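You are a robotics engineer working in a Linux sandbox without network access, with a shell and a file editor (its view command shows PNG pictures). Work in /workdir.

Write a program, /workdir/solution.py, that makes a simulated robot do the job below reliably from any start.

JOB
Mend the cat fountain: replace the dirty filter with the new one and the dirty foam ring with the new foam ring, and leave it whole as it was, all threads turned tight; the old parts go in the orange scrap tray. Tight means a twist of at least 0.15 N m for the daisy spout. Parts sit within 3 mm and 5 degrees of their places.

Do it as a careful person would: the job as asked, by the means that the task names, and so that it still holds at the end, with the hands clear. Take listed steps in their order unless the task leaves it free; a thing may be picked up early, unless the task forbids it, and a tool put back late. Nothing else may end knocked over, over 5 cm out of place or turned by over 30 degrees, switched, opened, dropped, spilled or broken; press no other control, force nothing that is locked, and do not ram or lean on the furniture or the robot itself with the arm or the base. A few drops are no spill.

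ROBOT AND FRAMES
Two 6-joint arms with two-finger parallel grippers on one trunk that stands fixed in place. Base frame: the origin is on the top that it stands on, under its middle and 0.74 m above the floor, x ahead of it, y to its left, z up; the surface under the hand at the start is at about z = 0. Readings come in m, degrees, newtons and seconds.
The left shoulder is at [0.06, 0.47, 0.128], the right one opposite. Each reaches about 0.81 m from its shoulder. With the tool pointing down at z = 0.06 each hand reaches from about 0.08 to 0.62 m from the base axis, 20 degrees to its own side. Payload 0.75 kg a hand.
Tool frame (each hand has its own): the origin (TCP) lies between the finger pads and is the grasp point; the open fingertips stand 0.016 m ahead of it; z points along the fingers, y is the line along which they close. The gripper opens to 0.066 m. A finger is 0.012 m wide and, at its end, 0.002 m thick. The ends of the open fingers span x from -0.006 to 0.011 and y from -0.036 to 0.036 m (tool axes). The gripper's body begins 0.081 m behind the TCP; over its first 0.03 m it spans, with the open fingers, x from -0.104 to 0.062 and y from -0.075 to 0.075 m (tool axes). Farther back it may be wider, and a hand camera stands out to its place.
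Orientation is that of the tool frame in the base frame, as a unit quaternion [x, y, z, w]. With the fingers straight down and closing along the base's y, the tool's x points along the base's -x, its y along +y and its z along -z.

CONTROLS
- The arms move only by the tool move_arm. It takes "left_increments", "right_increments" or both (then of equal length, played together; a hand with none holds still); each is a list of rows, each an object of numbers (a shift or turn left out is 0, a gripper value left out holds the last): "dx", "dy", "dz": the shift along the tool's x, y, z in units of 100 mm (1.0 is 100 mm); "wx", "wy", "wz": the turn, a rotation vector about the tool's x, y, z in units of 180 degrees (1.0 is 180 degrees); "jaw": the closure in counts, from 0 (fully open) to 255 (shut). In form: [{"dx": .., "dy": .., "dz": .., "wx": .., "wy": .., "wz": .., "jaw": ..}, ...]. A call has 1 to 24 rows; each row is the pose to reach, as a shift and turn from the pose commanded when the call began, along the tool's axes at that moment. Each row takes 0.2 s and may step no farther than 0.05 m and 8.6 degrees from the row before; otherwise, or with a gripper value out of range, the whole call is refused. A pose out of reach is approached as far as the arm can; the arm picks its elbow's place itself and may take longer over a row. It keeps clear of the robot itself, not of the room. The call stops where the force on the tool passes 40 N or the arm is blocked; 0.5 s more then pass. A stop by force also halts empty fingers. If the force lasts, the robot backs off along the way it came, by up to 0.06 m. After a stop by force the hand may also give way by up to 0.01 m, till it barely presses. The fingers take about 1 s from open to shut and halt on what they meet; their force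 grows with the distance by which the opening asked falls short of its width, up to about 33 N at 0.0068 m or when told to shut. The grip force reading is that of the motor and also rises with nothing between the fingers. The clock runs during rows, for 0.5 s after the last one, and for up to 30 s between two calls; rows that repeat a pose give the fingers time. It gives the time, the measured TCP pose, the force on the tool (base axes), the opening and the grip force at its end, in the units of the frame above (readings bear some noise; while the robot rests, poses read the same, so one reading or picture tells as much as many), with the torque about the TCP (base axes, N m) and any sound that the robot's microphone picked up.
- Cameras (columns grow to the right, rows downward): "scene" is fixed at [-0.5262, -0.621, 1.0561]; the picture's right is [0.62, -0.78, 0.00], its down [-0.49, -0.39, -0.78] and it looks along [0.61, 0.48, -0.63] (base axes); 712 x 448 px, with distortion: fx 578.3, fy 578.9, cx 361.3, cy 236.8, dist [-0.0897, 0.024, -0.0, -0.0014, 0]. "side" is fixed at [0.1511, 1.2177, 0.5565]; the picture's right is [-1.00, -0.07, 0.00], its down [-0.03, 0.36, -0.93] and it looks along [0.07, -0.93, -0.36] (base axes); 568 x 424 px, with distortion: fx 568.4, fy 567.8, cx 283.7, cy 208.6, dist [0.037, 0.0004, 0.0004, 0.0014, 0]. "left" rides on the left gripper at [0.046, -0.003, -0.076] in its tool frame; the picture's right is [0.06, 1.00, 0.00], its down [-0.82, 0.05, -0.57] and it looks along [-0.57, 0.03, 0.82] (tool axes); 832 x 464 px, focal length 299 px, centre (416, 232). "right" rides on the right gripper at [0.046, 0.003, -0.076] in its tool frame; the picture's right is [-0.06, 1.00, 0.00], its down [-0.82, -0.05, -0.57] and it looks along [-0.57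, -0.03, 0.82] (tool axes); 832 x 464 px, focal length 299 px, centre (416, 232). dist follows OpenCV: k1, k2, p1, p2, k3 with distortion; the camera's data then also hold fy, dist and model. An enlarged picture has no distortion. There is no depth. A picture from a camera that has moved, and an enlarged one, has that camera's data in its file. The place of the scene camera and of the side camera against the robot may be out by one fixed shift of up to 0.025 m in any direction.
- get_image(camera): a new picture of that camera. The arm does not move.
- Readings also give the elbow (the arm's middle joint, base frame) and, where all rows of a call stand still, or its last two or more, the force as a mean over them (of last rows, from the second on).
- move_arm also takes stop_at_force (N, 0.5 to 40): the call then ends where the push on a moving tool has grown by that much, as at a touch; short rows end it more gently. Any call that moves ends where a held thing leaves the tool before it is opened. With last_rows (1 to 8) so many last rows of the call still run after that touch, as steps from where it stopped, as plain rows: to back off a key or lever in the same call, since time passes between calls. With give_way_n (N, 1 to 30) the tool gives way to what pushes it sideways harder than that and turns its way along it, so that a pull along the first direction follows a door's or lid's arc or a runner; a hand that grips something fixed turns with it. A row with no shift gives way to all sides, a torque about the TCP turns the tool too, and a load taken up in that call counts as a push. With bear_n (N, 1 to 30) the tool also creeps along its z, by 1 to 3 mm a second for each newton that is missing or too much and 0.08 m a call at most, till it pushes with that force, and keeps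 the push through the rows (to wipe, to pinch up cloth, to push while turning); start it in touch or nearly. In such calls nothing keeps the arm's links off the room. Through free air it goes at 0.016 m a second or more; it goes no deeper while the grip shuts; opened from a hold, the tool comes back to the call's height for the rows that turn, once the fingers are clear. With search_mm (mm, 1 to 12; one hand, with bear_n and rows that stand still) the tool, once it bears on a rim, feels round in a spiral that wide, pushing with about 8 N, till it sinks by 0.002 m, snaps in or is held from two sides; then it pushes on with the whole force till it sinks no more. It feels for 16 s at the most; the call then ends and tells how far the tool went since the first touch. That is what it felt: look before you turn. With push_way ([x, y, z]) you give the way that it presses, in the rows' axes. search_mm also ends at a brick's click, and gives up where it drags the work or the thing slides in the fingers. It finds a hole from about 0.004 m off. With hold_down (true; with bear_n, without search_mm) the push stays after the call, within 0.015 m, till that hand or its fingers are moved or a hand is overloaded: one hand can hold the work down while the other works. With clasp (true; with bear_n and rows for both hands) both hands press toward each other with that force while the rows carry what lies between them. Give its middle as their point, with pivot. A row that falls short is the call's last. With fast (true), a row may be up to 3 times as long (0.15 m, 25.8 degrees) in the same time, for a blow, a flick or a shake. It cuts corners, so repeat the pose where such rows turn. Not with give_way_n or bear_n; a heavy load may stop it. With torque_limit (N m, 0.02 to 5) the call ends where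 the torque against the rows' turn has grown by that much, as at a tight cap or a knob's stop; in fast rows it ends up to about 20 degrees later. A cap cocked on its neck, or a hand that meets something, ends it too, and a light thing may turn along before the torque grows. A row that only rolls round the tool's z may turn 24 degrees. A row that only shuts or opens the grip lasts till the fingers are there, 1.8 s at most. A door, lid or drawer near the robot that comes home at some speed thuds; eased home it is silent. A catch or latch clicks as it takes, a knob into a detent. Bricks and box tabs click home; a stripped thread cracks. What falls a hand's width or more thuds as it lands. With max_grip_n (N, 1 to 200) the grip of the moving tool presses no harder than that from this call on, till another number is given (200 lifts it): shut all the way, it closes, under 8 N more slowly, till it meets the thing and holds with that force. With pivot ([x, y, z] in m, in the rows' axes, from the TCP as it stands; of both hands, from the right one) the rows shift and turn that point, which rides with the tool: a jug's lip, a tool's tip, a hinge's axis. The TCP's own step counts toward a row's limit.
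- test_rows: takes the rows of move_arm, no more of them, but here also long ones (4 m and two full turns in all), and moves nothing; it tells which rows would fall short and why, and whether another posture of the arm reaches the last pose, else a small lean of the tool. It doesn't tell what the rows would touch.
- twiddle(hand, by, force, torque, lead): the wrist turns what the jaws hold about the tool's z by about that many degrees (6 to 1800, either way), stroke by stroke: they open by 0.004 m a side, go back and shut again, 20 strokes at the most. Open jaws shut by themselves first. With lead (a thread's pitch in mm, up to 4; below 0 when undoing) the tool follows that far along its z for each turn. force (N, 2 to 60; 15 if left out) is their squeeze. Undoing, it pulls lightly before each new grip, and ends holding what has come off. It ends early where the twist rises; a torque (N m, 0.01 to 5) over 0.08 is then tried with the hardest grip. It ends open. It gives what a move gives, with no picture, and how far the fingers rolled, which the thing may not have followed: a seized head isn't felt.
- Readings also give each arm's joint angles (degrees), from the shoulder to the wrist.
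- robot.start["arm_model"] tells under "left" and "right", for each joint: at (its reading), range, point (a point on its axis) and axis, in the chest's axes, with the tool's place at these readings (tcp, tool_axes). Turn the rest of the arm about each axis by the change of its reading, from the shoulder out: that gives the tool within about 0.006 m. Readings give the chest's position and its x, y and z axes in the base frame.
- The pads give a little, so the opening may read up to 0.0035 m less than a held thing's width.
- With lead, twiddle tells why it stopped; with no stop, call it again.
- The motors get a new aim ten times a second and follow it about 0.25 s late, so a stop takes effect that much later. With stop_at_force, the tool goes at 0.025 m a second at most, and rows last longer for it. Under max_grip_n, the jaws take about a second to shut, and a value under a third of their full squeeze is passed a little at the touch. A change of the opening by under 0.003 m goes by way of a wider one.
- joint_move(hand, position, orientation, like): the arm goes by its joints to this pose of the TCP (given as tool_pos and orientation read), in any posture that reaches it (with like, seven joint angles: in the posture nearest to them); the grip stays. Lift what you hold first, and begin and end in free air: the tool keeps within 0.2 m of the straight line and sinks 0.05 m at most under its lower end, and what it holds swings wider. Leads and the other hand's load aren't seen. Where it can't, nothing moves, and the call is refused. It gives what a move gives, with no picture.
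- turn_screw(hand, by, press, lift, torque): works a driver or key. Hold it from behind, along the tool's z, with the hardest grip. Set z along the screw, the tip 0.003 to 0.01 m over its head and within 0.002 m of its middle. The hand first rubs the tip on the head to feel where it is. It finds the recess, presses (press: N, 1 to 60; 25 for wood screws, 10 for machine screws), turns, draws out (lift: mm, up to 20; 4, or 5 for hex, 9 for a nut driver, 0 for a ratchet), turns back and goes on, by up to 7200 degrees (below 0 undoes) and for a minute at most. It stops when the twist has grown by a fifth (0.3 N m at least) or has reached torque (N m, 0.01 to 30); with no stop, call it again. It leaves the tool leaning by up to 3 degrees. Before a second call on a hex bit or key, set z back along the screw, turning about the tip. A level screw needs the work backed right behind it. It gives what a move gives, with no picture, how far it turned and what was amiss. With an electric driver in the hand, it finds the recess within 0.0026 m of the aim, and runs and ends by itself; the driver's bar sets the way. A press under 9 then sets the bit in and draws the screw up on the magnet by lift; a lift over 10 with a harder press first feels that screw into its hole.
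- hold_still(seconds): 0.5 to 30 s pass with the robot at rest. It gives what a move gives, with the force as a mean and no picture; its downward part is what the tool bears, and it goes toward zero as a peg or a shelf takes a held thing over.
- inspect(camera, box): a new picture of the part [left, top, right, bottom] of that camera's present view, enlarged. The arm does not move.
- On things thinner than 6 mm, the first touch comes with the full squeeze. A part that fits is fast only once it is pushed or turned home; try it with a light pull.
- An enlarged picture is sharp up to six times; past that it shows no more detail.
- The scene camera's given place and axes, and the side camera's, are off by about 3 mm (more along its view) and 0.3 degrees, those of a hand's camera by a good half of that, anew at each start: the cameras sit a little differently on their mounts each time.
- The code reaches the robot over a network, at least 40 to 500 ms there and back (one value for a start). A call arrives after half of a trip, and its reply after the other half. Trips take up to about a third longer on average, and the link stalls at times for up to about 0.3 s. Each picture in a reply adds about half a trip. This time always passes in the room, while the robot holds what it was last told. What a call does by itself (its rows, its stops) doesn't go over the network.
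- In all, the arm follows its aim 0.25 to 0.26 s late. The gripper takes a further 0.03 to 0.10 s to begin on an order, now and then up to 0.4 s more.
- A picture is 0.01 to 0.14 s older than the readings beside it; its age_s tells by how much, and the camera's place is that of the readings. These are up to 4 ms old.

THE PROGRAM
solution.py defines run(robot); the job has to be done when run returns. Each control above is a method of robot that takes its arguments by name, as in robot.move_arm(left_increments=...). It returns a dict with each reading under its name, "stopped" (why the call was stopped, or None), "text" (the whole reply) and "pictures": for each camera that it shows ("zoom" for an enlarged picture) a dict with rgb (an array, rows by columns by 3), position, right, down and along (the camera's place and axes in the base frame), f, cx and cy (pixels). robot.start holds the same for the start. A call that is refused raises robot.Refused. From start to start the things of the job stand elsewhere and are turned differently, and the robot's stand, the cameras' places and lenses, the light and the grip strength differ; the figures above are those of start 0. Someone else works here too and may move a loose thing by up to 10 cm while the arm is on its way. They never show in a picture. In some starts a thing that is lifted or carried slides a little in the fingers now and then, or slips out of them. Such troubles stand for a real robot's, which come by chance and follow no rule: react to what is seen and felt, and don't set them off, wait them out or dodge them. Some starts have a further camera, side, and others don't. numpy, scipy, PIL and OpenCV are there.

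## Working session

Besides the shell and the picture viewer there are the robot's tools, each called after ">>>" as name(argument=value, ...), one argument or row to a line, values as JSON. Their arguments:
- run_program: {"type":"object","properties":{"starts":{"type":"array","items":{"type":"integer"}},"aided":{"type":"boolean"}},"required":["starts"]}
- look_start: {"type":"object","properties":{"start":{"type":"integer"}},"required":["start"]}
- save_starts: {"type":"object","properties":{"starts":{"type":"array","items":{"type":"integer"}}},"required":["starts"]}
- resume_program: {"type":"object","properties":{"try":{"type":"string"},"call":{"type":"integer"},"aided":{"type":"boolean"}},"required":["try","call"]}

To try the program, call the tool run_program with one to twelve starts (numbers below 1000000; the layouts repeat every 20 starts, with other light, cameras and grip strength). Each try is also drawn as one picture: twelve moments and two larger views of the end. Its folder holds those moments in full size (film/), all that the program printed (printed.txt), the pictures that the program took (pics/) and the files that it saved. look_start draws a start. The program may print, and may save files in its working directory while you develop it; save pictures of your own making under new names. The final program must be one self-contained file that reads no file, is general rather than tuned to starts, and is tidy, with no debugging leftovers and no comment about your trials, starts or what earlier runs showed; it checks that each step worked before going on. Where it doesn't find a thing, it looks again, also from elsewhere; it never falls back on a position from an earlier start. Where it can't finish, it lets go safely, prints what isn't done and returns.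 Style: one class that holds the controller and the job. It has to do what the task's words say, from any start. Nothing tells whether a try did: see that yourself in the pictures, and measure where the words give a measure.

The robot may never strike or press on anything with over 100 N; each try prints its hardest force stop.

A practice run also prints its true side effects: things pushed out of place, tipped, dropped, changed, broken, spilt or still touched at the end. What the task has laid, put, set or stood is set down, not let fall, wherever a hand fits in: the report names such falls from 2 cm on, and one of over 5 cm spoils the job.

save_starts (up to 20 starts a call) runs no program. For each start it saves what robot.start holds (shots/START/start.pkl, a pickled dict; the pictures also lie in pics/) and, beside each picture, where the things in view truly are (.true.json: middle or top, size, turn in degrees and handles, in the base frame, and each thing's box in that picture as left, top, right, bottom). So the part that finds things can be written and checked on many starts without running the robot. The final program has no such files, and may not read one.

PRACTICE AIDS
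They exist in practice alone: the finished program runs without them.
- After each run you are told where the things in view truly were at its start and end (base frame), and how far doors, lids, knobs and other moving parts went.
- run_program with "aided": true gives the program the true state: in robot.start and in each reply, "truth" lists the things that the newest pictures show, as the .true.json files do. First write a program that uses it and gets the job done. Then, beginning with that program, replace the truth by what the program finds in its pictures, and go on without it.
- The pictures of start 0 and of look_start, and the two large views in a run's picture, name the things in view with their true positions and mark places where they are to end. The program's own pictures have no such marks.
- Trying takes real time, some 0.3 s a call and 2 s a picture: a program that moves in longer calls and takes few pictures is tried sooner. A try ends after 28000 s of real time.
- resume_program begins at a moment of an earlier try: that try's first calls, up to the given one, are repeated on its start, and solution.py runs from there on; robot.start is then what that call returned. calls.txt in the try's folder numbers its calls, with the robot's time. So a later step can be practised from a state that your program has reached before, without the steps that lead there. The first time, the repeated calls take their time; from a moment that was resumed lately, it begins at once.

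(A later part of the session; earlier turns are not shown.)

View /workdir/my/over0.png

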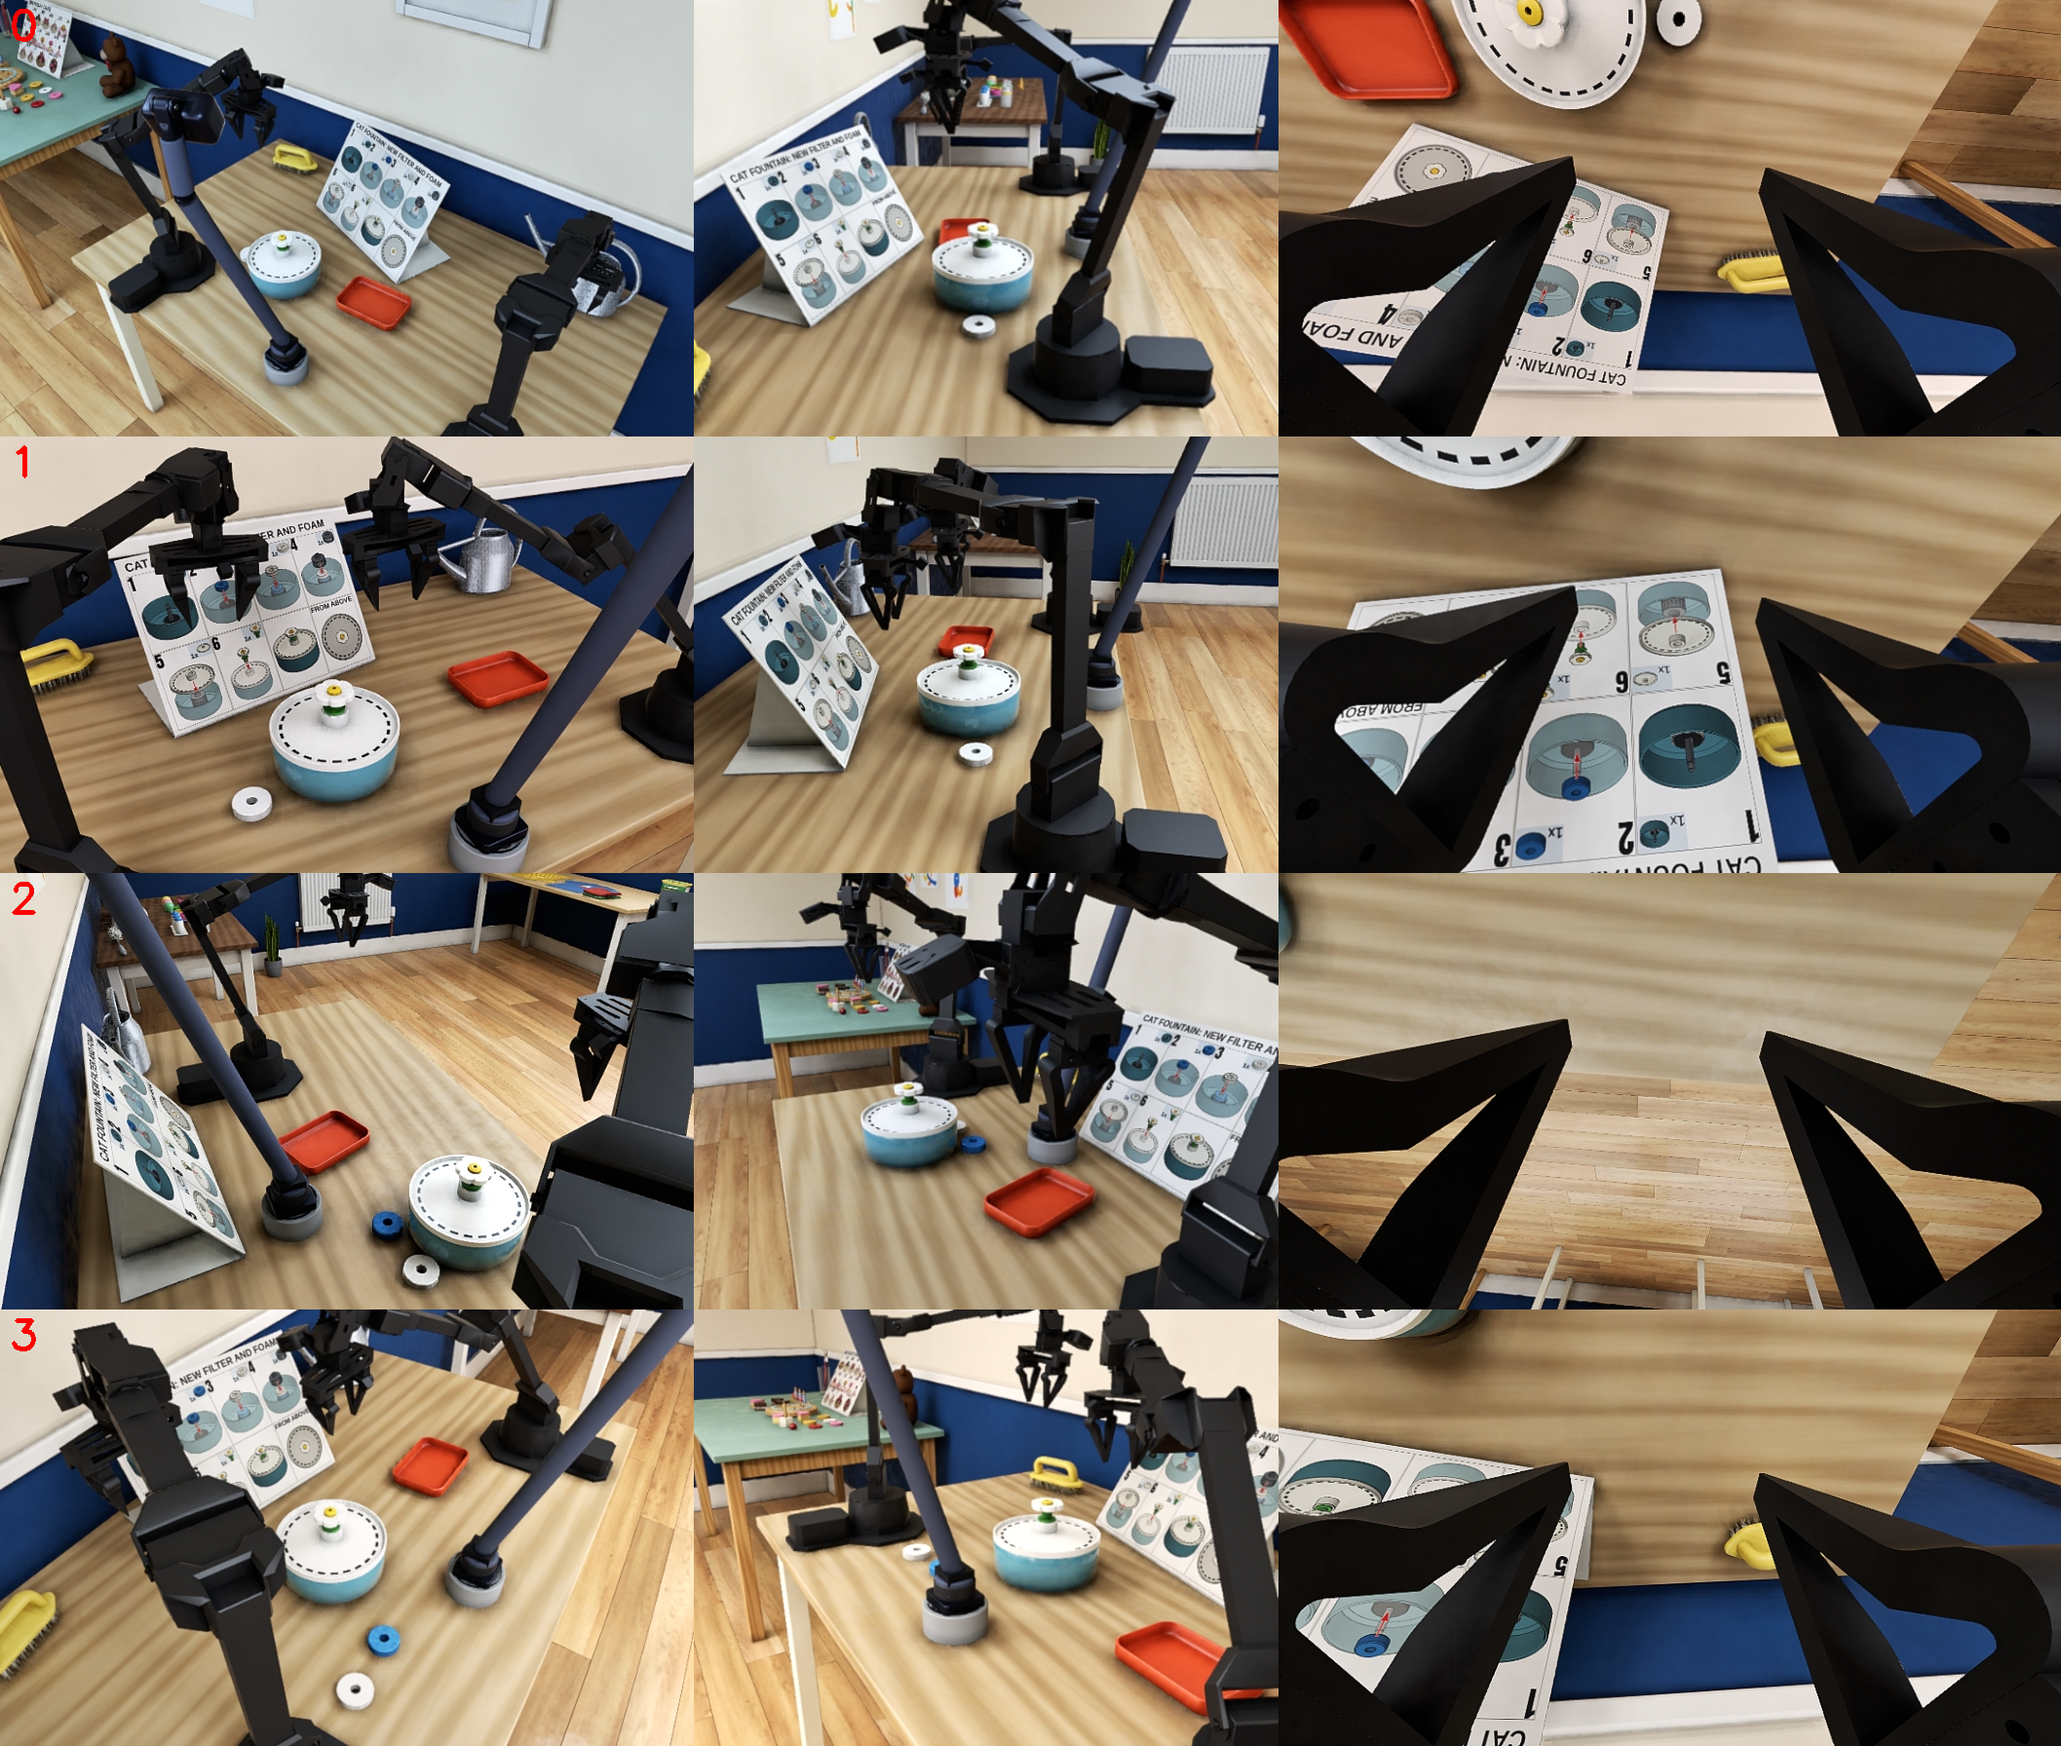

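View /workdir/my/over2.png

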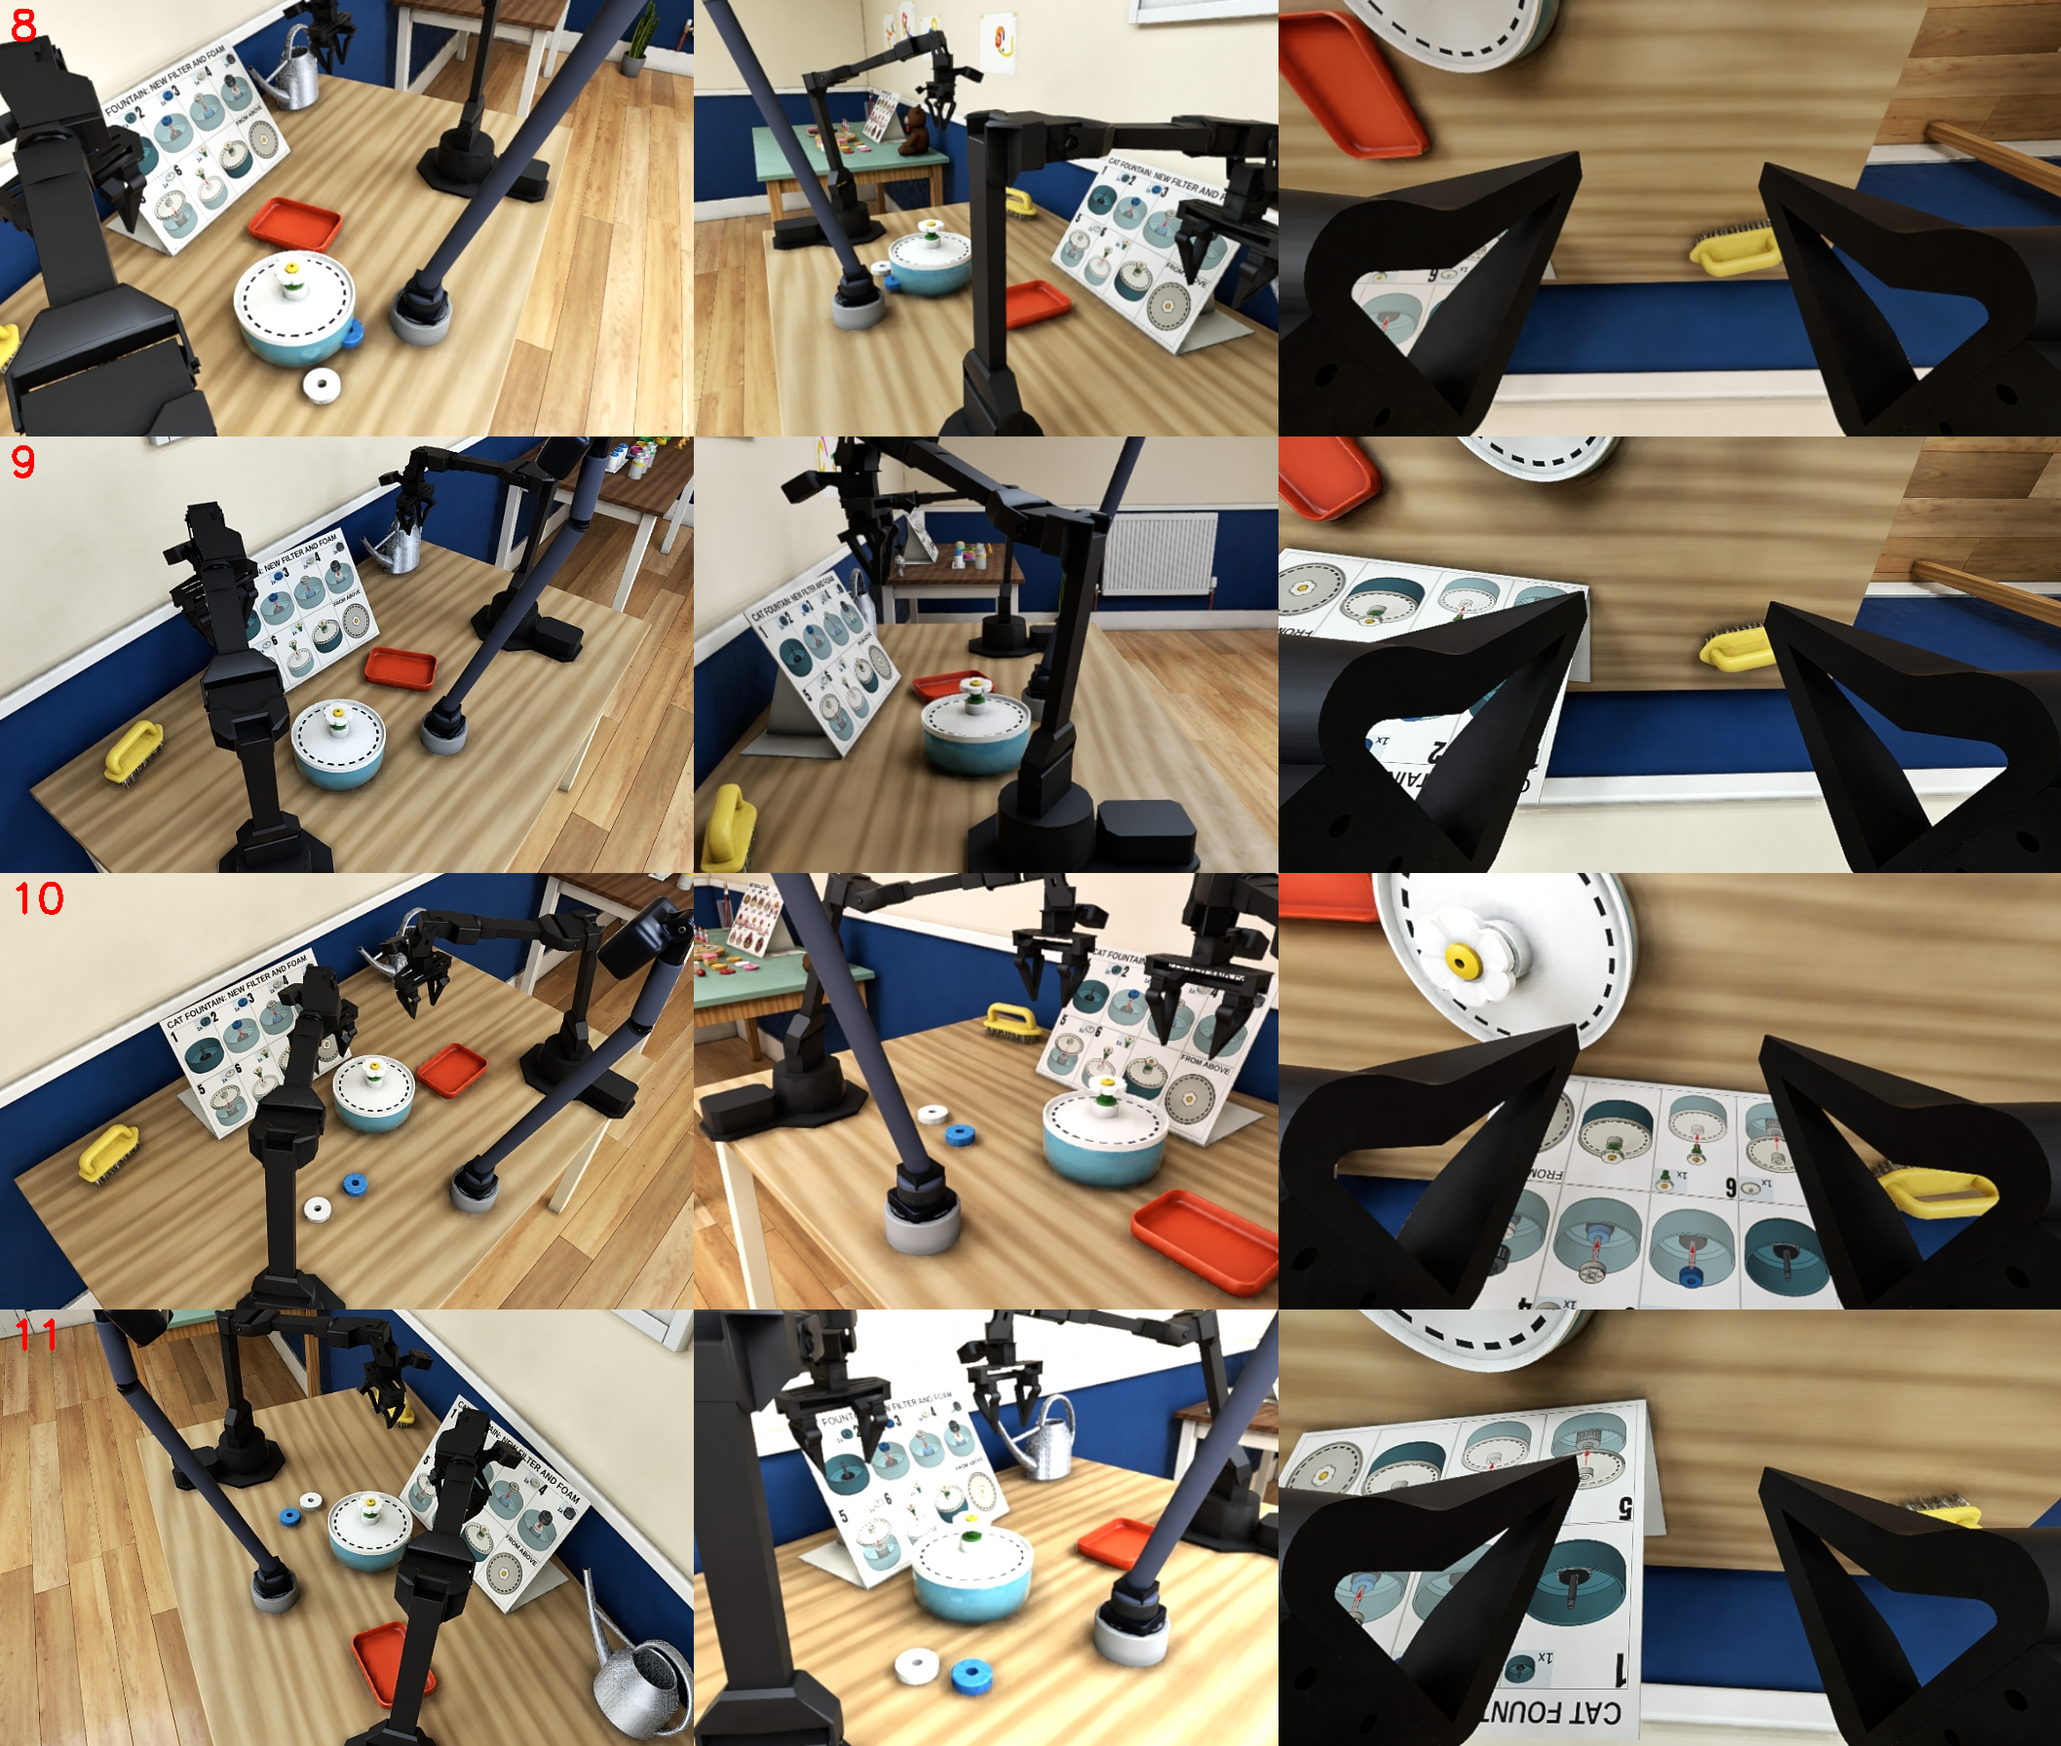

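```bash
cd /workdir; python3 -c "
import cv2,numpy as np,pickle,json,glob
def proj(p,X):
    X=np.atleast_2d(X)-p['position']; R=np.array([p['right'],p['down'],p['along']])
    K=np.array([[p['f'],0,p['cx']],[0,p.get('fy',p['f']),p['cy']],[0,0,1]])
    return cv2.projectPoints((X@R.T).astype(float),np.zeros(3),np.zeros(3),K,np.array(p.get('dist',[0,0,0,0,0]),float))[0][:,0]
tiles=[]
for s in range(20):
    d=pickle.load(open(f'shots/{s}/start.pkl','rb'))
    T={t['name']:t for t in json.load(open(f'shots/{s}/pics/000_scene.true.json'))['things']}
    c=np.array(T['cat fountain']['centre'])
    pair=[]
    for cam in ['scene','side']:
        p=d['pictures'][cam]; u=proj(p,c)[0]; r=p['f']*0.24/np.linalg.norm(c-p['position'])
        M=np.array([[130/r,0,130-u[0]*130/r],[0,130/r,130-u[1]*130/r]])
        pair.append(cv2.warpAffine(p['rgb'][:,:,::-1],M,(260,260),flags=cv2.INTER_CUBIC))
    t=np.hstack(pair); cv2.putText(t,str(s),(5,25),0,0.9,(0,0,255),2); tiles.append(t)
cv2.imwrite('my/f.png',np.vstack([np.hstack(tiles[4*i:4*i+4]) for i in range(5)]))
"
```

```text
(no output)
```

View /workdir/my/f.png

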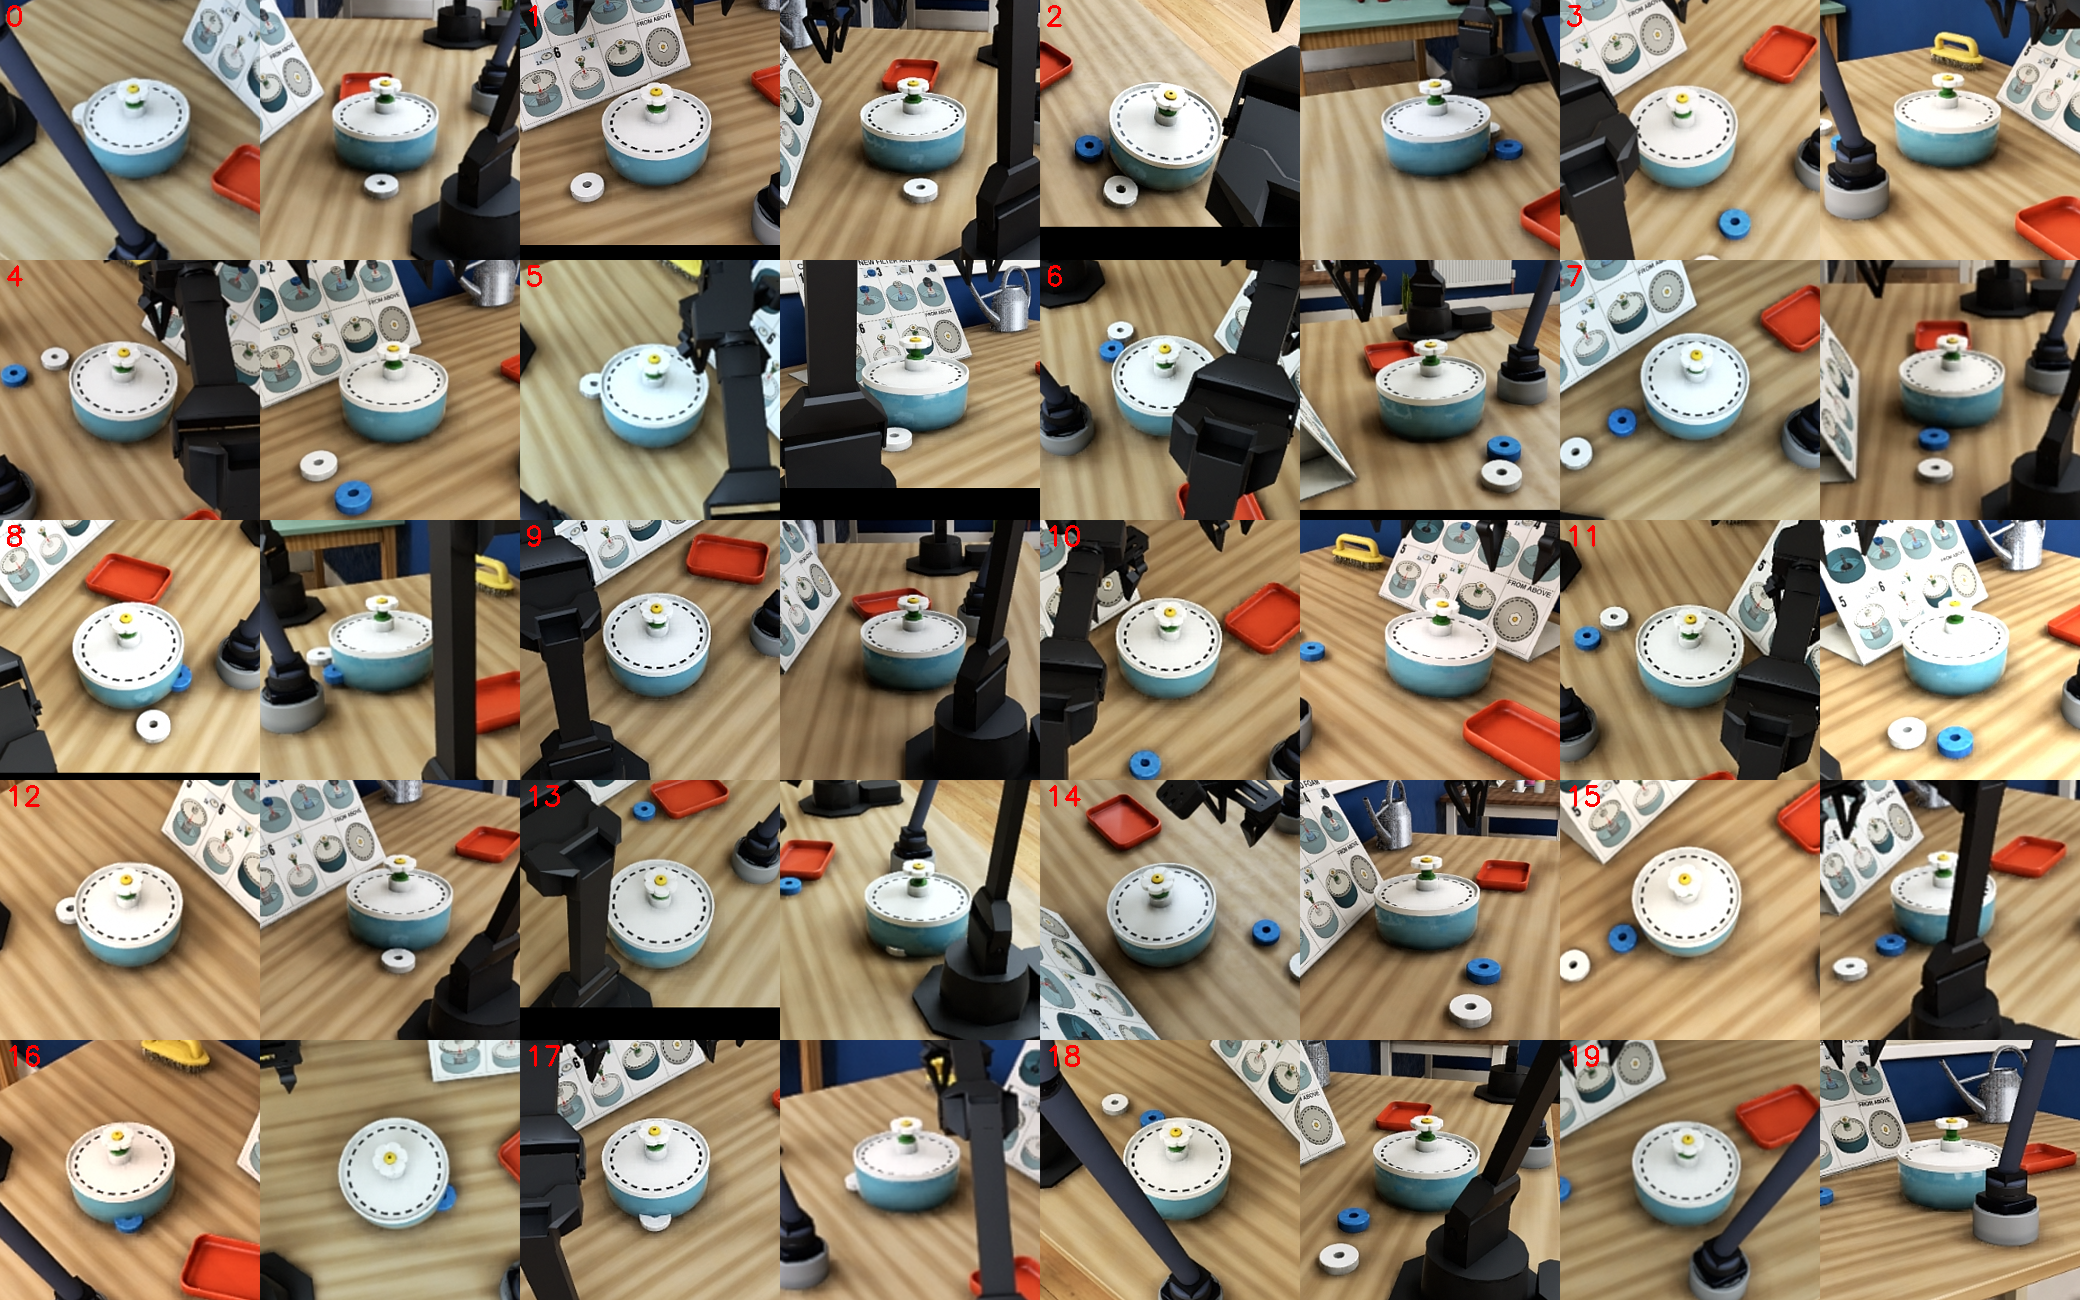

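```bash
cd /workdir; cat > solution.py <<'E'
import numpy as np, cv2
def run(robot):
    print(robot.start.keys())
    print(robot.start.get('truth'))
    print([m for m in dir(robot) if not m.startswith('_')])
    r=robot.inspect(camera='scene',box=[100,70,400,320])
    print(r['text']); print({k:(v if k!='rgb' else v.shape) for k,v in r['pictures']['zoom'].items()})
    r=robot.inspect(camera='scene',box=[120,110,260,230])
    r=robot.inspect(camera='scene',box=[240,80,380,200])
    r=robot.inspect(camera='scene',box=[140,200,280,320])
    r=robot.inspect(camera='scene',box=[270,230,420,390])
    r=robot.move_arm(left_increments=[{'dz':-0.3}])
    print(r['text']); print(r['pictures'].keys()); print({k:v for k,v in r.items() if k not in ('pictures','text')})
    r=robot.hold_still(seconds=0.5)
    print(r['text']); print(r['pictures'].keys())
    r=robot.test_rows(left_increments=[{'dz':-5}])
    print(r)
E
```

```text
(no output)
```

>>> run_program(
  starts=[1],
  aided=true,
)

```text
start 1: the program ran to its end; ended at 6 s after 8 calls; force stops 0; side effects: none; picture: runs/002_start1/film.png
truly, at the start (base frame, m): cat fountain middle [0.243, 0.106, 0.047], turned -42.0 degrees; new filter middle [0.208, 0.252, 0.007], turned -87.0 degrees; drinking dish middle [0.243, 0.106, 0.084], turned -42.0 degrees; daisy spout middle [0.243, 0.106, 0.111], turned -42.0 degrees; orange scrap tray top [0.31, -0.26, 0.004], turned -90.0 degrees; leaflet middle [0.541, 0.133, 0.133], turned -80.0 degrees; orange scrap tray middle [0.31, -0.26, 0.013], turned -90.0 degrees
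truly, at the end (base frame, m): cat fountain middle [0.243, 0.106, 0.047], turned -42.0 degrees; new filter middle [0.208, 0.252, 0.007], turned -87.0 degrees; drinking dish middle [0.243, 0.106, 0.084], turned -42.0 degrees; daisy spout middle [0.243, 0.106, 0.111], turned -42.0 degrees; orange scrap tray top [0.31, -0.26, 0.004], turned -90.0 degrees; leaflet middle [0.541, 0.133, 0.133], turned -80.0 degrees; orange scrap tray middle [0.31, -0.26, 0.013], turned -90.0 degrees
, -0.26, 0.004], 'size': [0.158, 0.108], 'yaw': -90.0}, {'name': 'leaflet', 'centre': [0.541, 0.133, 0.133], 'size': [0.42, 0.193, 0.265], 'yaw': -80.0, 'tilt': 0, 'foot_top_z': [0.0, 0.265]}, {'name': 'orange scrap tray', 'centre': [0.31, -0.26, 0.013], 'size': [0.17, 0.12, 0.025], 'yaw': -90.0, 'tilt': 0, 'foot_top_z': [0.0, 0.025]}]}
time_s: 5.7
left_tool_pos: [0.3415, 0.2422, 0.2763]
left_orientation: [0.0, 1.0, 0.003, -0.002]
left_ft_force: [-7.6, 7.7, -7.8]
left_mean force: [-8.3, 7.48, -7.76]
left_moment: [-0.23, -0.13, -0.02]
left_finger_gap: 0.0663
left_gripper_force: 0.1
left_joint angles: [39.0, 1.5, 0.0, 79.0, -0.1, 99.9, 39.0]
left_elbow: [0.1113, 0.4283, 0.4254]
right_tool_pos: [0.29, -0.0118, 0.2417]
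right_orientation: [-0.002, 1.0, -0.006, -0.003]
right_ft_force: [1.2, 1.9, 1.2]
right_mean force: [1.1, 2.54, 0.91]
right_moment: [-0.08, 0.01, -0.05]
right_finger_gap: 0.0661
right_gripper_force: 0.1
right_joint angles: [63.3, 42.5, 0.0, 21.4, 0.1, 117.0, 63.1]
right_elbow: [0.1674, -0.2497, 0.3123]
chest position: [-0.0001, -0.0002, 0.128]
chest axes: [[1.0, 0.0, 0.0], [0.0, 1.0, 0.0], [0.0, 0.0, 1.0]]
dict_keys([])
{'stopped': None, 'text': 'left hand would fall short: row 1 (row 1: joint 5 at its end (1 is at the shoulder); short by 0.392 m and 0.0 degrees; no clear posture reaches the last pose from here)', 'left hand would fall short': 'row 1 (row 1: joint 5 at its end (1 is at the shoulder); short by 0.392 m and 0.0 degrees; no clear posture reaches the last pose from here)', 'truth': [{'name': 'cat fountain', 'centre': [0.243, 0.106, 0.047], 'size': [0.192, 0.192, 0.094], 'yaw': -42.0, 'tilt': 0, 'foot_top_z': [0.0, 0.094]}, {'name': 'new filter', 'centre': [0.208, 0.252, 0.007], 'size': [0.056, 0.056, 0.014], 'yaw': -87.0, 'tilt': 0, 'foot_top_z': [0.0, 0.014]}, {'name': 'drinking dish', 'centre': [0.243, 0.106, 0.084], 'size': [0.193, 0.193, 0.04], 'yaw': -42.0, 'tilt': 0, 'foot_top_z': [0.064, 0.104]}, {'name': 'daisy spout', 'centre': [0.243, 0.106, 0.111], 'size': [0.056, 0.056, 0.059], 'yaw': -42.0, 'tilt': 0, 'foot_top_z': [0.082, 0.141]}, {'name': 'orange scrap tray', 'top': [0.31, -0.26, 0.004], 'size': [0.158, 0.108], 'yaw': -90.0}, {'name': 'leaflet', 'centre': [0.541, 0.133, 0.133], 'size': [0.42, 0.193, 0.265], 'yaw': -80.0, 'tilt': 0, 'foot_top_z': [0.0, 0.265]}, {'name': 'orange scrap tray', 'centre': [0.31, -0.26, 0.013], 'size': [0.17, 0.12, 0.025], 'yaw': -90.0, 'tilt': 0, 'foot_top_z': [0.0, 0.025]}], 'pictures': {}}
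```

```bash
cd /workdir; ls -R runs/002_start1; cut -c1-600 runs/002_start1/printed.txt | head -80; cat runs/002_start1/calls.txt
```

```text
runs/002_start1:
calls.txt
film
film.png
pics
printed.txt
solution.py

runs/002_start1/film:
00_0s.png
01_0s.png
02_0s.png
03_6s.png
04_6s.png
05_6s.png
06_6s.png
07_6s.png
08_6s.png
09_6s.png
10_6s.png
11_6s.png

runs/002_start1/pics:
000_left.json
000_left.png
000_right.json
000_right.png
000_scene.json
000_scene.png
000_side.json
000_side.png
001_zoom.json
001_zoom.png
002_zoom.json
002_zoom.png
003_zoom.json
003_zoom.png
004_zoom.json
004_zoom.png
005_zoom.json
005_zoom.png
dict_keys(['stopped', 'text', 'time_s', 'left_tool_pos', 'left_orientation', 'left_ft_force', 'left_moment', 'left_finger_gap', 'left_gripper_force', 'left_joint angles', 'left_elbow', 'right_tool_pos', 'right_orientation', 'right_ft_force', 'right_moment', 'right_finger_gap', 'right_gripper_force', 'right_joint angles', 'right_elbow', 'chest position', 'chest axes', 'truth', 'pictures', 'arm_model'])
[{'name': 'cat fountain', 'centre': [0.243, 0.106, 0.047], 'size': [0.192, 0.192, 0.094], 'yaw': -42.0, 'tilt': 0, 'foot_top_z': [0.0, 0.094]}, {'name': 'new filter', 'centre': [0.208, 0.252, 0.007], 'size': [0.056, 0.056, 0.014], 'yaw': -87.0, 'tilt': 0, 'foot_top_z': [0.0, 0.014]}, {'name': 'drinking dish', 'centre': [0.243, 0.106, 0.084], 'size': [0.193, 0.193, 0.04], 'yaw': -42.0, 'tilt': 0, 'foot_top_z': [0.064, 0.104]}, {'name': 'daisy spout', 'centre': [0.243, 0.106, 0.111], 'size': [0.056, 0.056, 0.059], 'yaw': -42.0, 'tilt': 0, 'foot_top_z': [0.082, 0.141]}, {'name': 'orange scrap tra
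['Refused', 'start']
1.76 times; it has an f, cx and cy of its own
{'position': array([-0.381 ,  0.3618,  0.6006]), 'right': array([-0.432 , -0.9019,  0.    ]), 'down': array([-0.4841,  0.2319, -0.8437]), 'along': array([ 0.7609, -0.3645, -0.5368]), 'f': 1017.1, 'cx': 556.6, 'cy': 300.1, 'age_s': 0.113, 'rgb': (449, 712, 3)}
time_s: 4.2
left_tool_pos: [0.3412, 0.2425, 0.2753]
left_orientation: [0.0, 1.0, 0.003, -0.002]
left_ft_force: [-8.3, 7.4, -6.9]
left_moment: [-0.22, -0.11, -0.03]
left_finger_gap: 0.0663
left_gripper_force: 0.0
left_joint angles: [39.0, 1.4, 0.0, 79.2, 0.0, 99.7, 39.0]
left_elbow: [0.1113, 0.4283, 0.4254]
right_tool_pos: [0.29, -0.0118, 0.2416]
right_orientation: [-0.002, 1.0, -0.006, -0.003]
right_ft_force: [1.3, 2.9, 1.3]
right_moment: [-0.08, 0.01, -0.01]
right_finger_gap: 0.0661
right_gripper_force: 0.1
right_joint angles: [63.3, 42.5, 0.0, 21.4, 0.1, 117.0, 63.1]
right_elbow: [0.1674, -0.2497, 0.3123]
left joints allow a turn about the tool's z of: [210.0, -130.0]
chest position: [-0.0001, -0.0002, 0.128]
chest axes: [[1.0, 0.0, 0.0], [0.0, 1.0, 0.0], [0.0, 0.0, 1.0]]
dict_keys([])
{'stopped': None, 'time_s': 4.2, 'left_tool_pos': [0.3412, 0.2425, 0.2753], 'left_orientation': [0.0, 1.0, 0.003, -0.002], 'left_ft_force': [-8.3, 7.4, -6.9], 'left_moment': [-0.22, -0.11, -0.03], 'left_finger_gap': 0.0663, 'left_gripper_force': 0.0, 'left_joint angles': [39.0, 1.4, 0.0, 79.2, 0.0, 99.7, 39.0], 'left_elbow': [0.1113, 0.4283, 0.4254], 'right_tool_pos': [0.29, -0.0118, 0.2416], 'right_orientation': [-0.002, 1.0, -0.006, -0.003], 'right_ft_force': [1.3, 2.9, 1.3], 'right_moment': [-0.08, 0.01, -0.01], 'right_finger_gap': 0.0661, 'right_gripper_force': 0.1, 'right_joint angles': [
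time_s: 5.7
left_tool_pos: [0.3415, 0.2422, 0.2763]
left_orientation: [0.0, 1.0, 0.003, -0.002]
left_ft_force: [-7.6, 7.7, -7.8]
left_mean force: [-8.3, 7.48, -7.76]
left_moment: [-0.23, -0.13, -0.02]
left_finger_gap: 0.0663
left_gripper_force: 0.1
left_joint angles: [39.0, 1.5, 0.0, 79.0, -0.1, 99.9, 39.0]
left_elbow: [0.1113, 0.4283, 0.4254]
right_tool_pos: [0.29, -0.0118, 0.2417]
right_orientation: [-0.002, 1.0, -0.006, -0.003]
right_ft_force: [1.2, 1.9, 1.2]
right_mean force: [1.1, 2.54, 0.91]
right_moment: [-0.08, 0.01, -0.05]
right_finger_gap: 0.0661
right_gripper_force: 0.1
right_joint angles: [63.3, 42.5, 0.0, 21.4, 0.1, 117.0, 63.1]
right_elbow: [0.1674, -0.2497, 0.3123]
chest position: [-0.0001, -0.0002, 0.128]
chest axes: [[1.0, 0.0, 0.0], [0.0, 1.0, 0.0], [0.0, 0.0, 1.0]]
dict_keys([])
{'stopped': None, 'text': 'left hand would fall short: row 1 (row 1: joint 5 at its end (1 is at the shoulder); short by 0.392 m and 0.0 degrees; no clear posture reaches the last pose from here)', 'left hand would fall short': 'row 1 (row 1: joint 5 at its end (1 is at the shoulder); short by 0.392 m and 0.0 degrees; no clear posture reaches the last pose from here)', 'truth': [{'name': 'cat fountain', 'centre': [0.243, 0.106, 0.047], 'size': [0.192, 0.192, 0.094], 'yaw': -42.0, 'tilt': 0, 'foot_top_z': [0.0, 0.094]}, {'name': 'new filter', 'centre': [0.208, 0.252, 0.007], 'size': [0.056, 0.0
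1 0.3 s inspect
2 1.0 s inspect
3 1.6 s inspect
4 2.2 s inspect
5 2.9 s inspect
6 4.2 s move_arm
7 5.7 s hold_still
8 6.2 s test_rows
```

```bash
cd /workdir; python3 -c "
import cv2,numpy as np
ims=[cv2.imread(f'runs/002_start1/pics/00{i}_zoom.png') for i in (2,3,4,5)]
print([i.shape for i in ims])
cv2.imwrite('my/f.png',np.vstack([np.hstack(ims[:2]),np.hstack(ims[2:])]))
"
```

```text
[(449, 712, 3), (449, 712, 3), (449, 712, 3), (449, 712, 3)]
```

View /workdir/my/f.png

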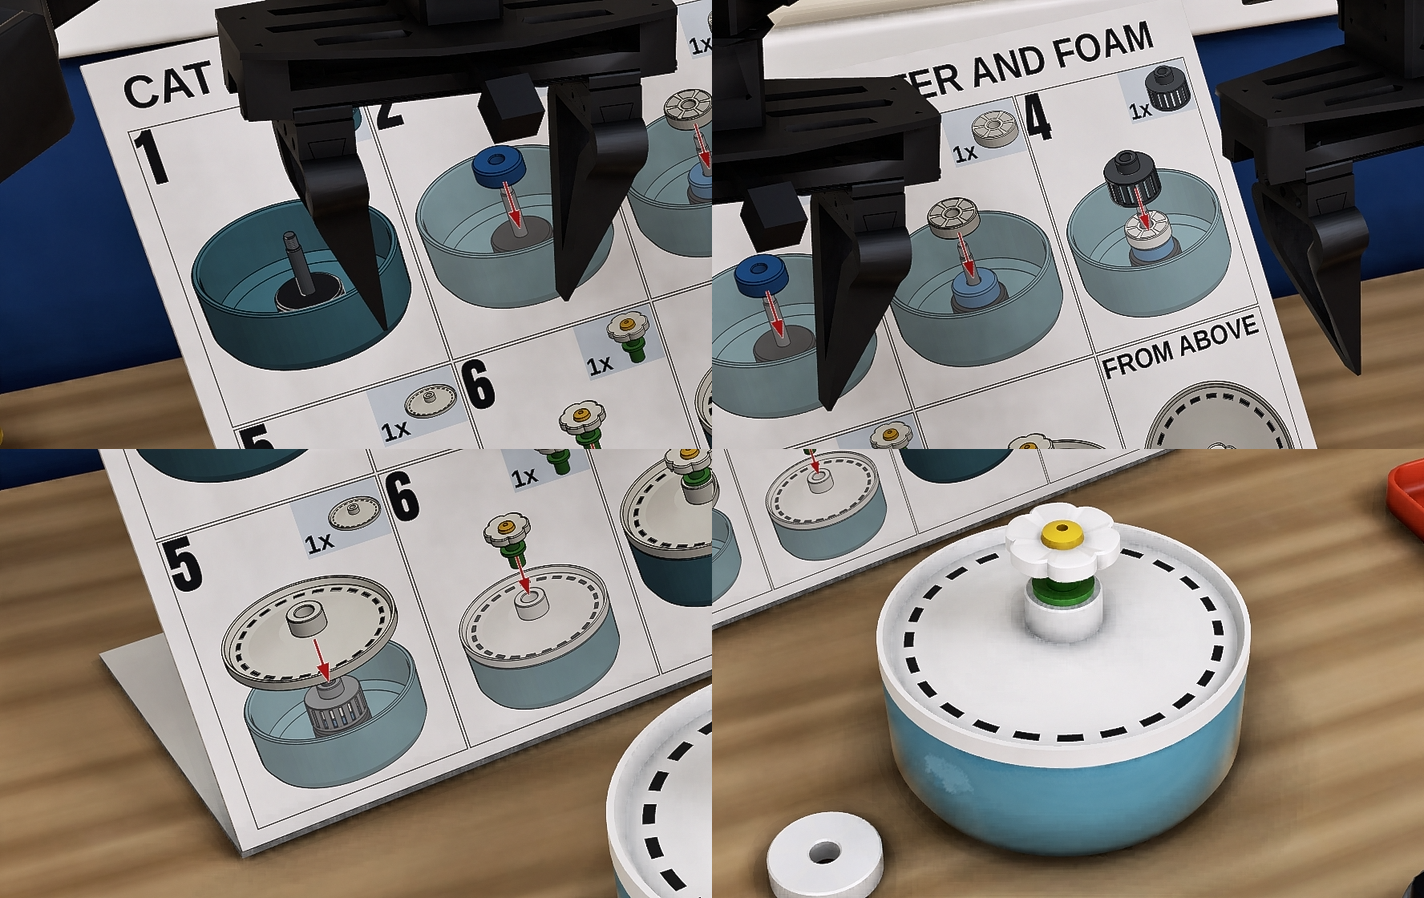

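```bash
mkdir -p /workdir/dev; cd /workdir/dev; cat > lib0.py <<'E'
import numpy as np, cv2, pickle, time
from scipy.spatial.transform import Rotation as Rot
np.set_printoptions(precision=4,suppress=True,linewidth=160)
def down(yaw,pitch=0,roll=0):
    "tool pointing down; camera looks toward azimuth yaw (deg); pitch>0 tips the fingers back toward the camera side"
    return Rot.from_euler('z',yaw,degrees=True).as_matrix()@np.diag([-1.,1,-1])@Rot.from_euler('yx',[pitch,roll],degrees=True).as_matrix()
class Dev:
    def __init__(s,robot):
        s.robot=robot; s.r=robot.start; s.log=[]; s.cmd={h:s.pose(h) for h in('left','right')}
        s.note('start',{},s.r)
    def note(s,name,kw,r):
        e={k:v for k,v in r.items() if k not in('pictures',)}
        e['call']=name; e['kw']=kw; e['cmd']={h:(v[0].copy(),v[1].copy()) for h,v in s.cmd.items()}
        e['pictures']={c:{k:(v if k!='rgb' else cv2.imencode('.png',v)[1]) for k,v in p.items()} for c,p in r.get('pictures',{}).items()}
        s.log.append(e)
    def save(s): pickle.dump(s.log,open('log.pkl','wb'))
    def call(s,name,**kw):
        r=getattr(s.robot,name)(**kw)
        if 'left_tool_pos' in r: s.r=r
        s.note(name,kw,r); return r
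    def pose(s,h): return np.array(s.r[h+'_tool_pos']),Rot.from_quat(s.r[h+'_orientation']).as_matrix()
    def truth(s,name):
        for e in s.log[::-1]:
            for t in e.get('truth',[]):
                if t['name']==name: return t
    def rel(s,h,dp,dR=None,jaw=None,step=0.04,astep=7,hold=0,**kw):
        "base-frame shift dp and turn dR of the command"
        p,R=s.cmd[h]; dp=np.array(dp,float); rv=np.zeros(3) if dR is None else Rot.from_matrix(dR).as_rotvec()
        n=int(max(1,np.ceil(np.linalg.norm(dp)/step),np.ceil(np.degrees(np.linalg.norm(rv))/astep)))
        parts=int(np.ceil(n/(24-hold))); m=int(np.ceil(n/parts))
        for k in range(parts):
            p,R=s.cmd[h]; d=R.T@dp/parts; w=R.T@rv/parts; rows=[]
            for i in range(1,m+1):
                a=d*i/m*10; b=w*i/m/np.pi
                row=dict(dx=a[0],dy=a[1],dz=a[2],wx=b[0],wy=b[1],wz=b[2])
                if jaw is not None: row['jaw']=jaw
                rows.append({k:float(v) for k,v in row.items()})
            rows+=[rows[-1]]*hold
            s.cmd[h]=(p+dp/parts,Rot.from_rotvec(rv/parts).as_matrix()@R)
            r=s.call('move_arm',**{h+'_increments':rows},**kw)
            if r['stopped']:
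                print('stopped:',r['stopped']); s.cmd[h]=s.pose(h); break
        return r
    def cmdto(s,h,p,R,**kw):
        return s.rel(h,np.array(p)-s.cmd[h][0],R@s.cmd[h][1].T,**kw)
    def goto(s,h,p,R,it=2,**kw):
        for i in range(it):
            p0,R0=s.pose(h); r=s.rel(h,np.array(p)-p0,R@R0.T,**kw)
        return r
    def show(s,h,tag=''):
        p,R=s.pose(h); c,C=s.cmd[h]
        print(tag,'t',s.r['time_s'],'p',p,'p-cmd mm',np.round((p-c)*1e3,1),'deg',np.round(np.degrees(Rot.from_matrix(R@C.T).as_rotvec()),1),'F',s.r[h+'_ft_force'],'M',s.r[h+'_moment'],'gap',s.r[h+'_finger_gap'],s.r[h+'_gripper_force'],'q',s.r[h+'_joint angles'])
    def pic(s,c): return s.call('get_image',camera=c)['pictures'][c]
    def zoom(s,c,box): return s.call('inspect',camera=c,box=[int(b) for b in box])['pictures']['zoom']
    def extra(s,r): print({k:v for k,v in r.items() if k not in('text','pictures','truth') and not k.startswith(('left_','right_','chest'))})
def project(p,X):
    X=np.atleast_2d(X)-p['position']; R=np.array([p['right'],p['down'],p['along']])
    K=np.array([[p['f'],0,p['cx']],[0,p.get('fy',p['f']),p['cy']],[0,0,1]])
    return cv2.projectPoints((X@R.T).astype(float),np.zeros(3),np.zeros(3),K,np.array(p.get('dist',[0,0,0,0,0]),float))[0][:,0]
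def run(robot):
    d=Dev(robot)
    try: main(d)
    finally: d.save()
E
cat > e1.py <<'E'
def main(d):
    import os; print(os.getcwd(), os.listdir('.'))
    c=np.array(d.truth('cat fountain')['centre']); h='left'
    az=np.degrees(np.arctan2(c[1]-0.47,c[0]-0.06))
    rng=np.random.default_rng(0)
    for k,(yaw,pitch,back,z) in enumerate([(0,0,0.05,.24),(0,20,0.0,.24),(0,0,0.0,.19),(0,0,0.08,.18),(40,0,.06,.2),(80,0,.06,.2),(80,20,.0,.22),(-40,0,.06,.2),(-60,15,.03,.22),(0,0,.2,.2),(0,-20,.25,.2),(0,0,.15,.3),(0,30,-0.02,.2),(0,0,0,0.17)]):
        a=np.radians(az+yaw); p=[c[0]-back*np.cos(a),c[1]-back*np.sin(a),z]
        d.cmdto(h,p,down(az+yaw,pitch),hold=2); d.show(h,k); d.pic(h)
    R=down(az)
    d.cmdto(h,[c[0],c[1],0.2],R,hold=2); d.show(h)
    for ax in range(3):
        for sg in (1,1,1,1,1,-1,-1,-1,-1,-1,-1,-1,-1,1,1,1):
            v=np.zeros(3); v[ax]=0.002*sg; d.rel(h,v); d.show(h,f'{ax} {sg}')
E
cat > mk.sh <<'E'
#!/bin/bash
cd /workdir/dev; cat "$@" > ../solution.py
E
chmod +x mk.sh; ./mk.sh lib0.py e1.py
```

```text
(no output)
```

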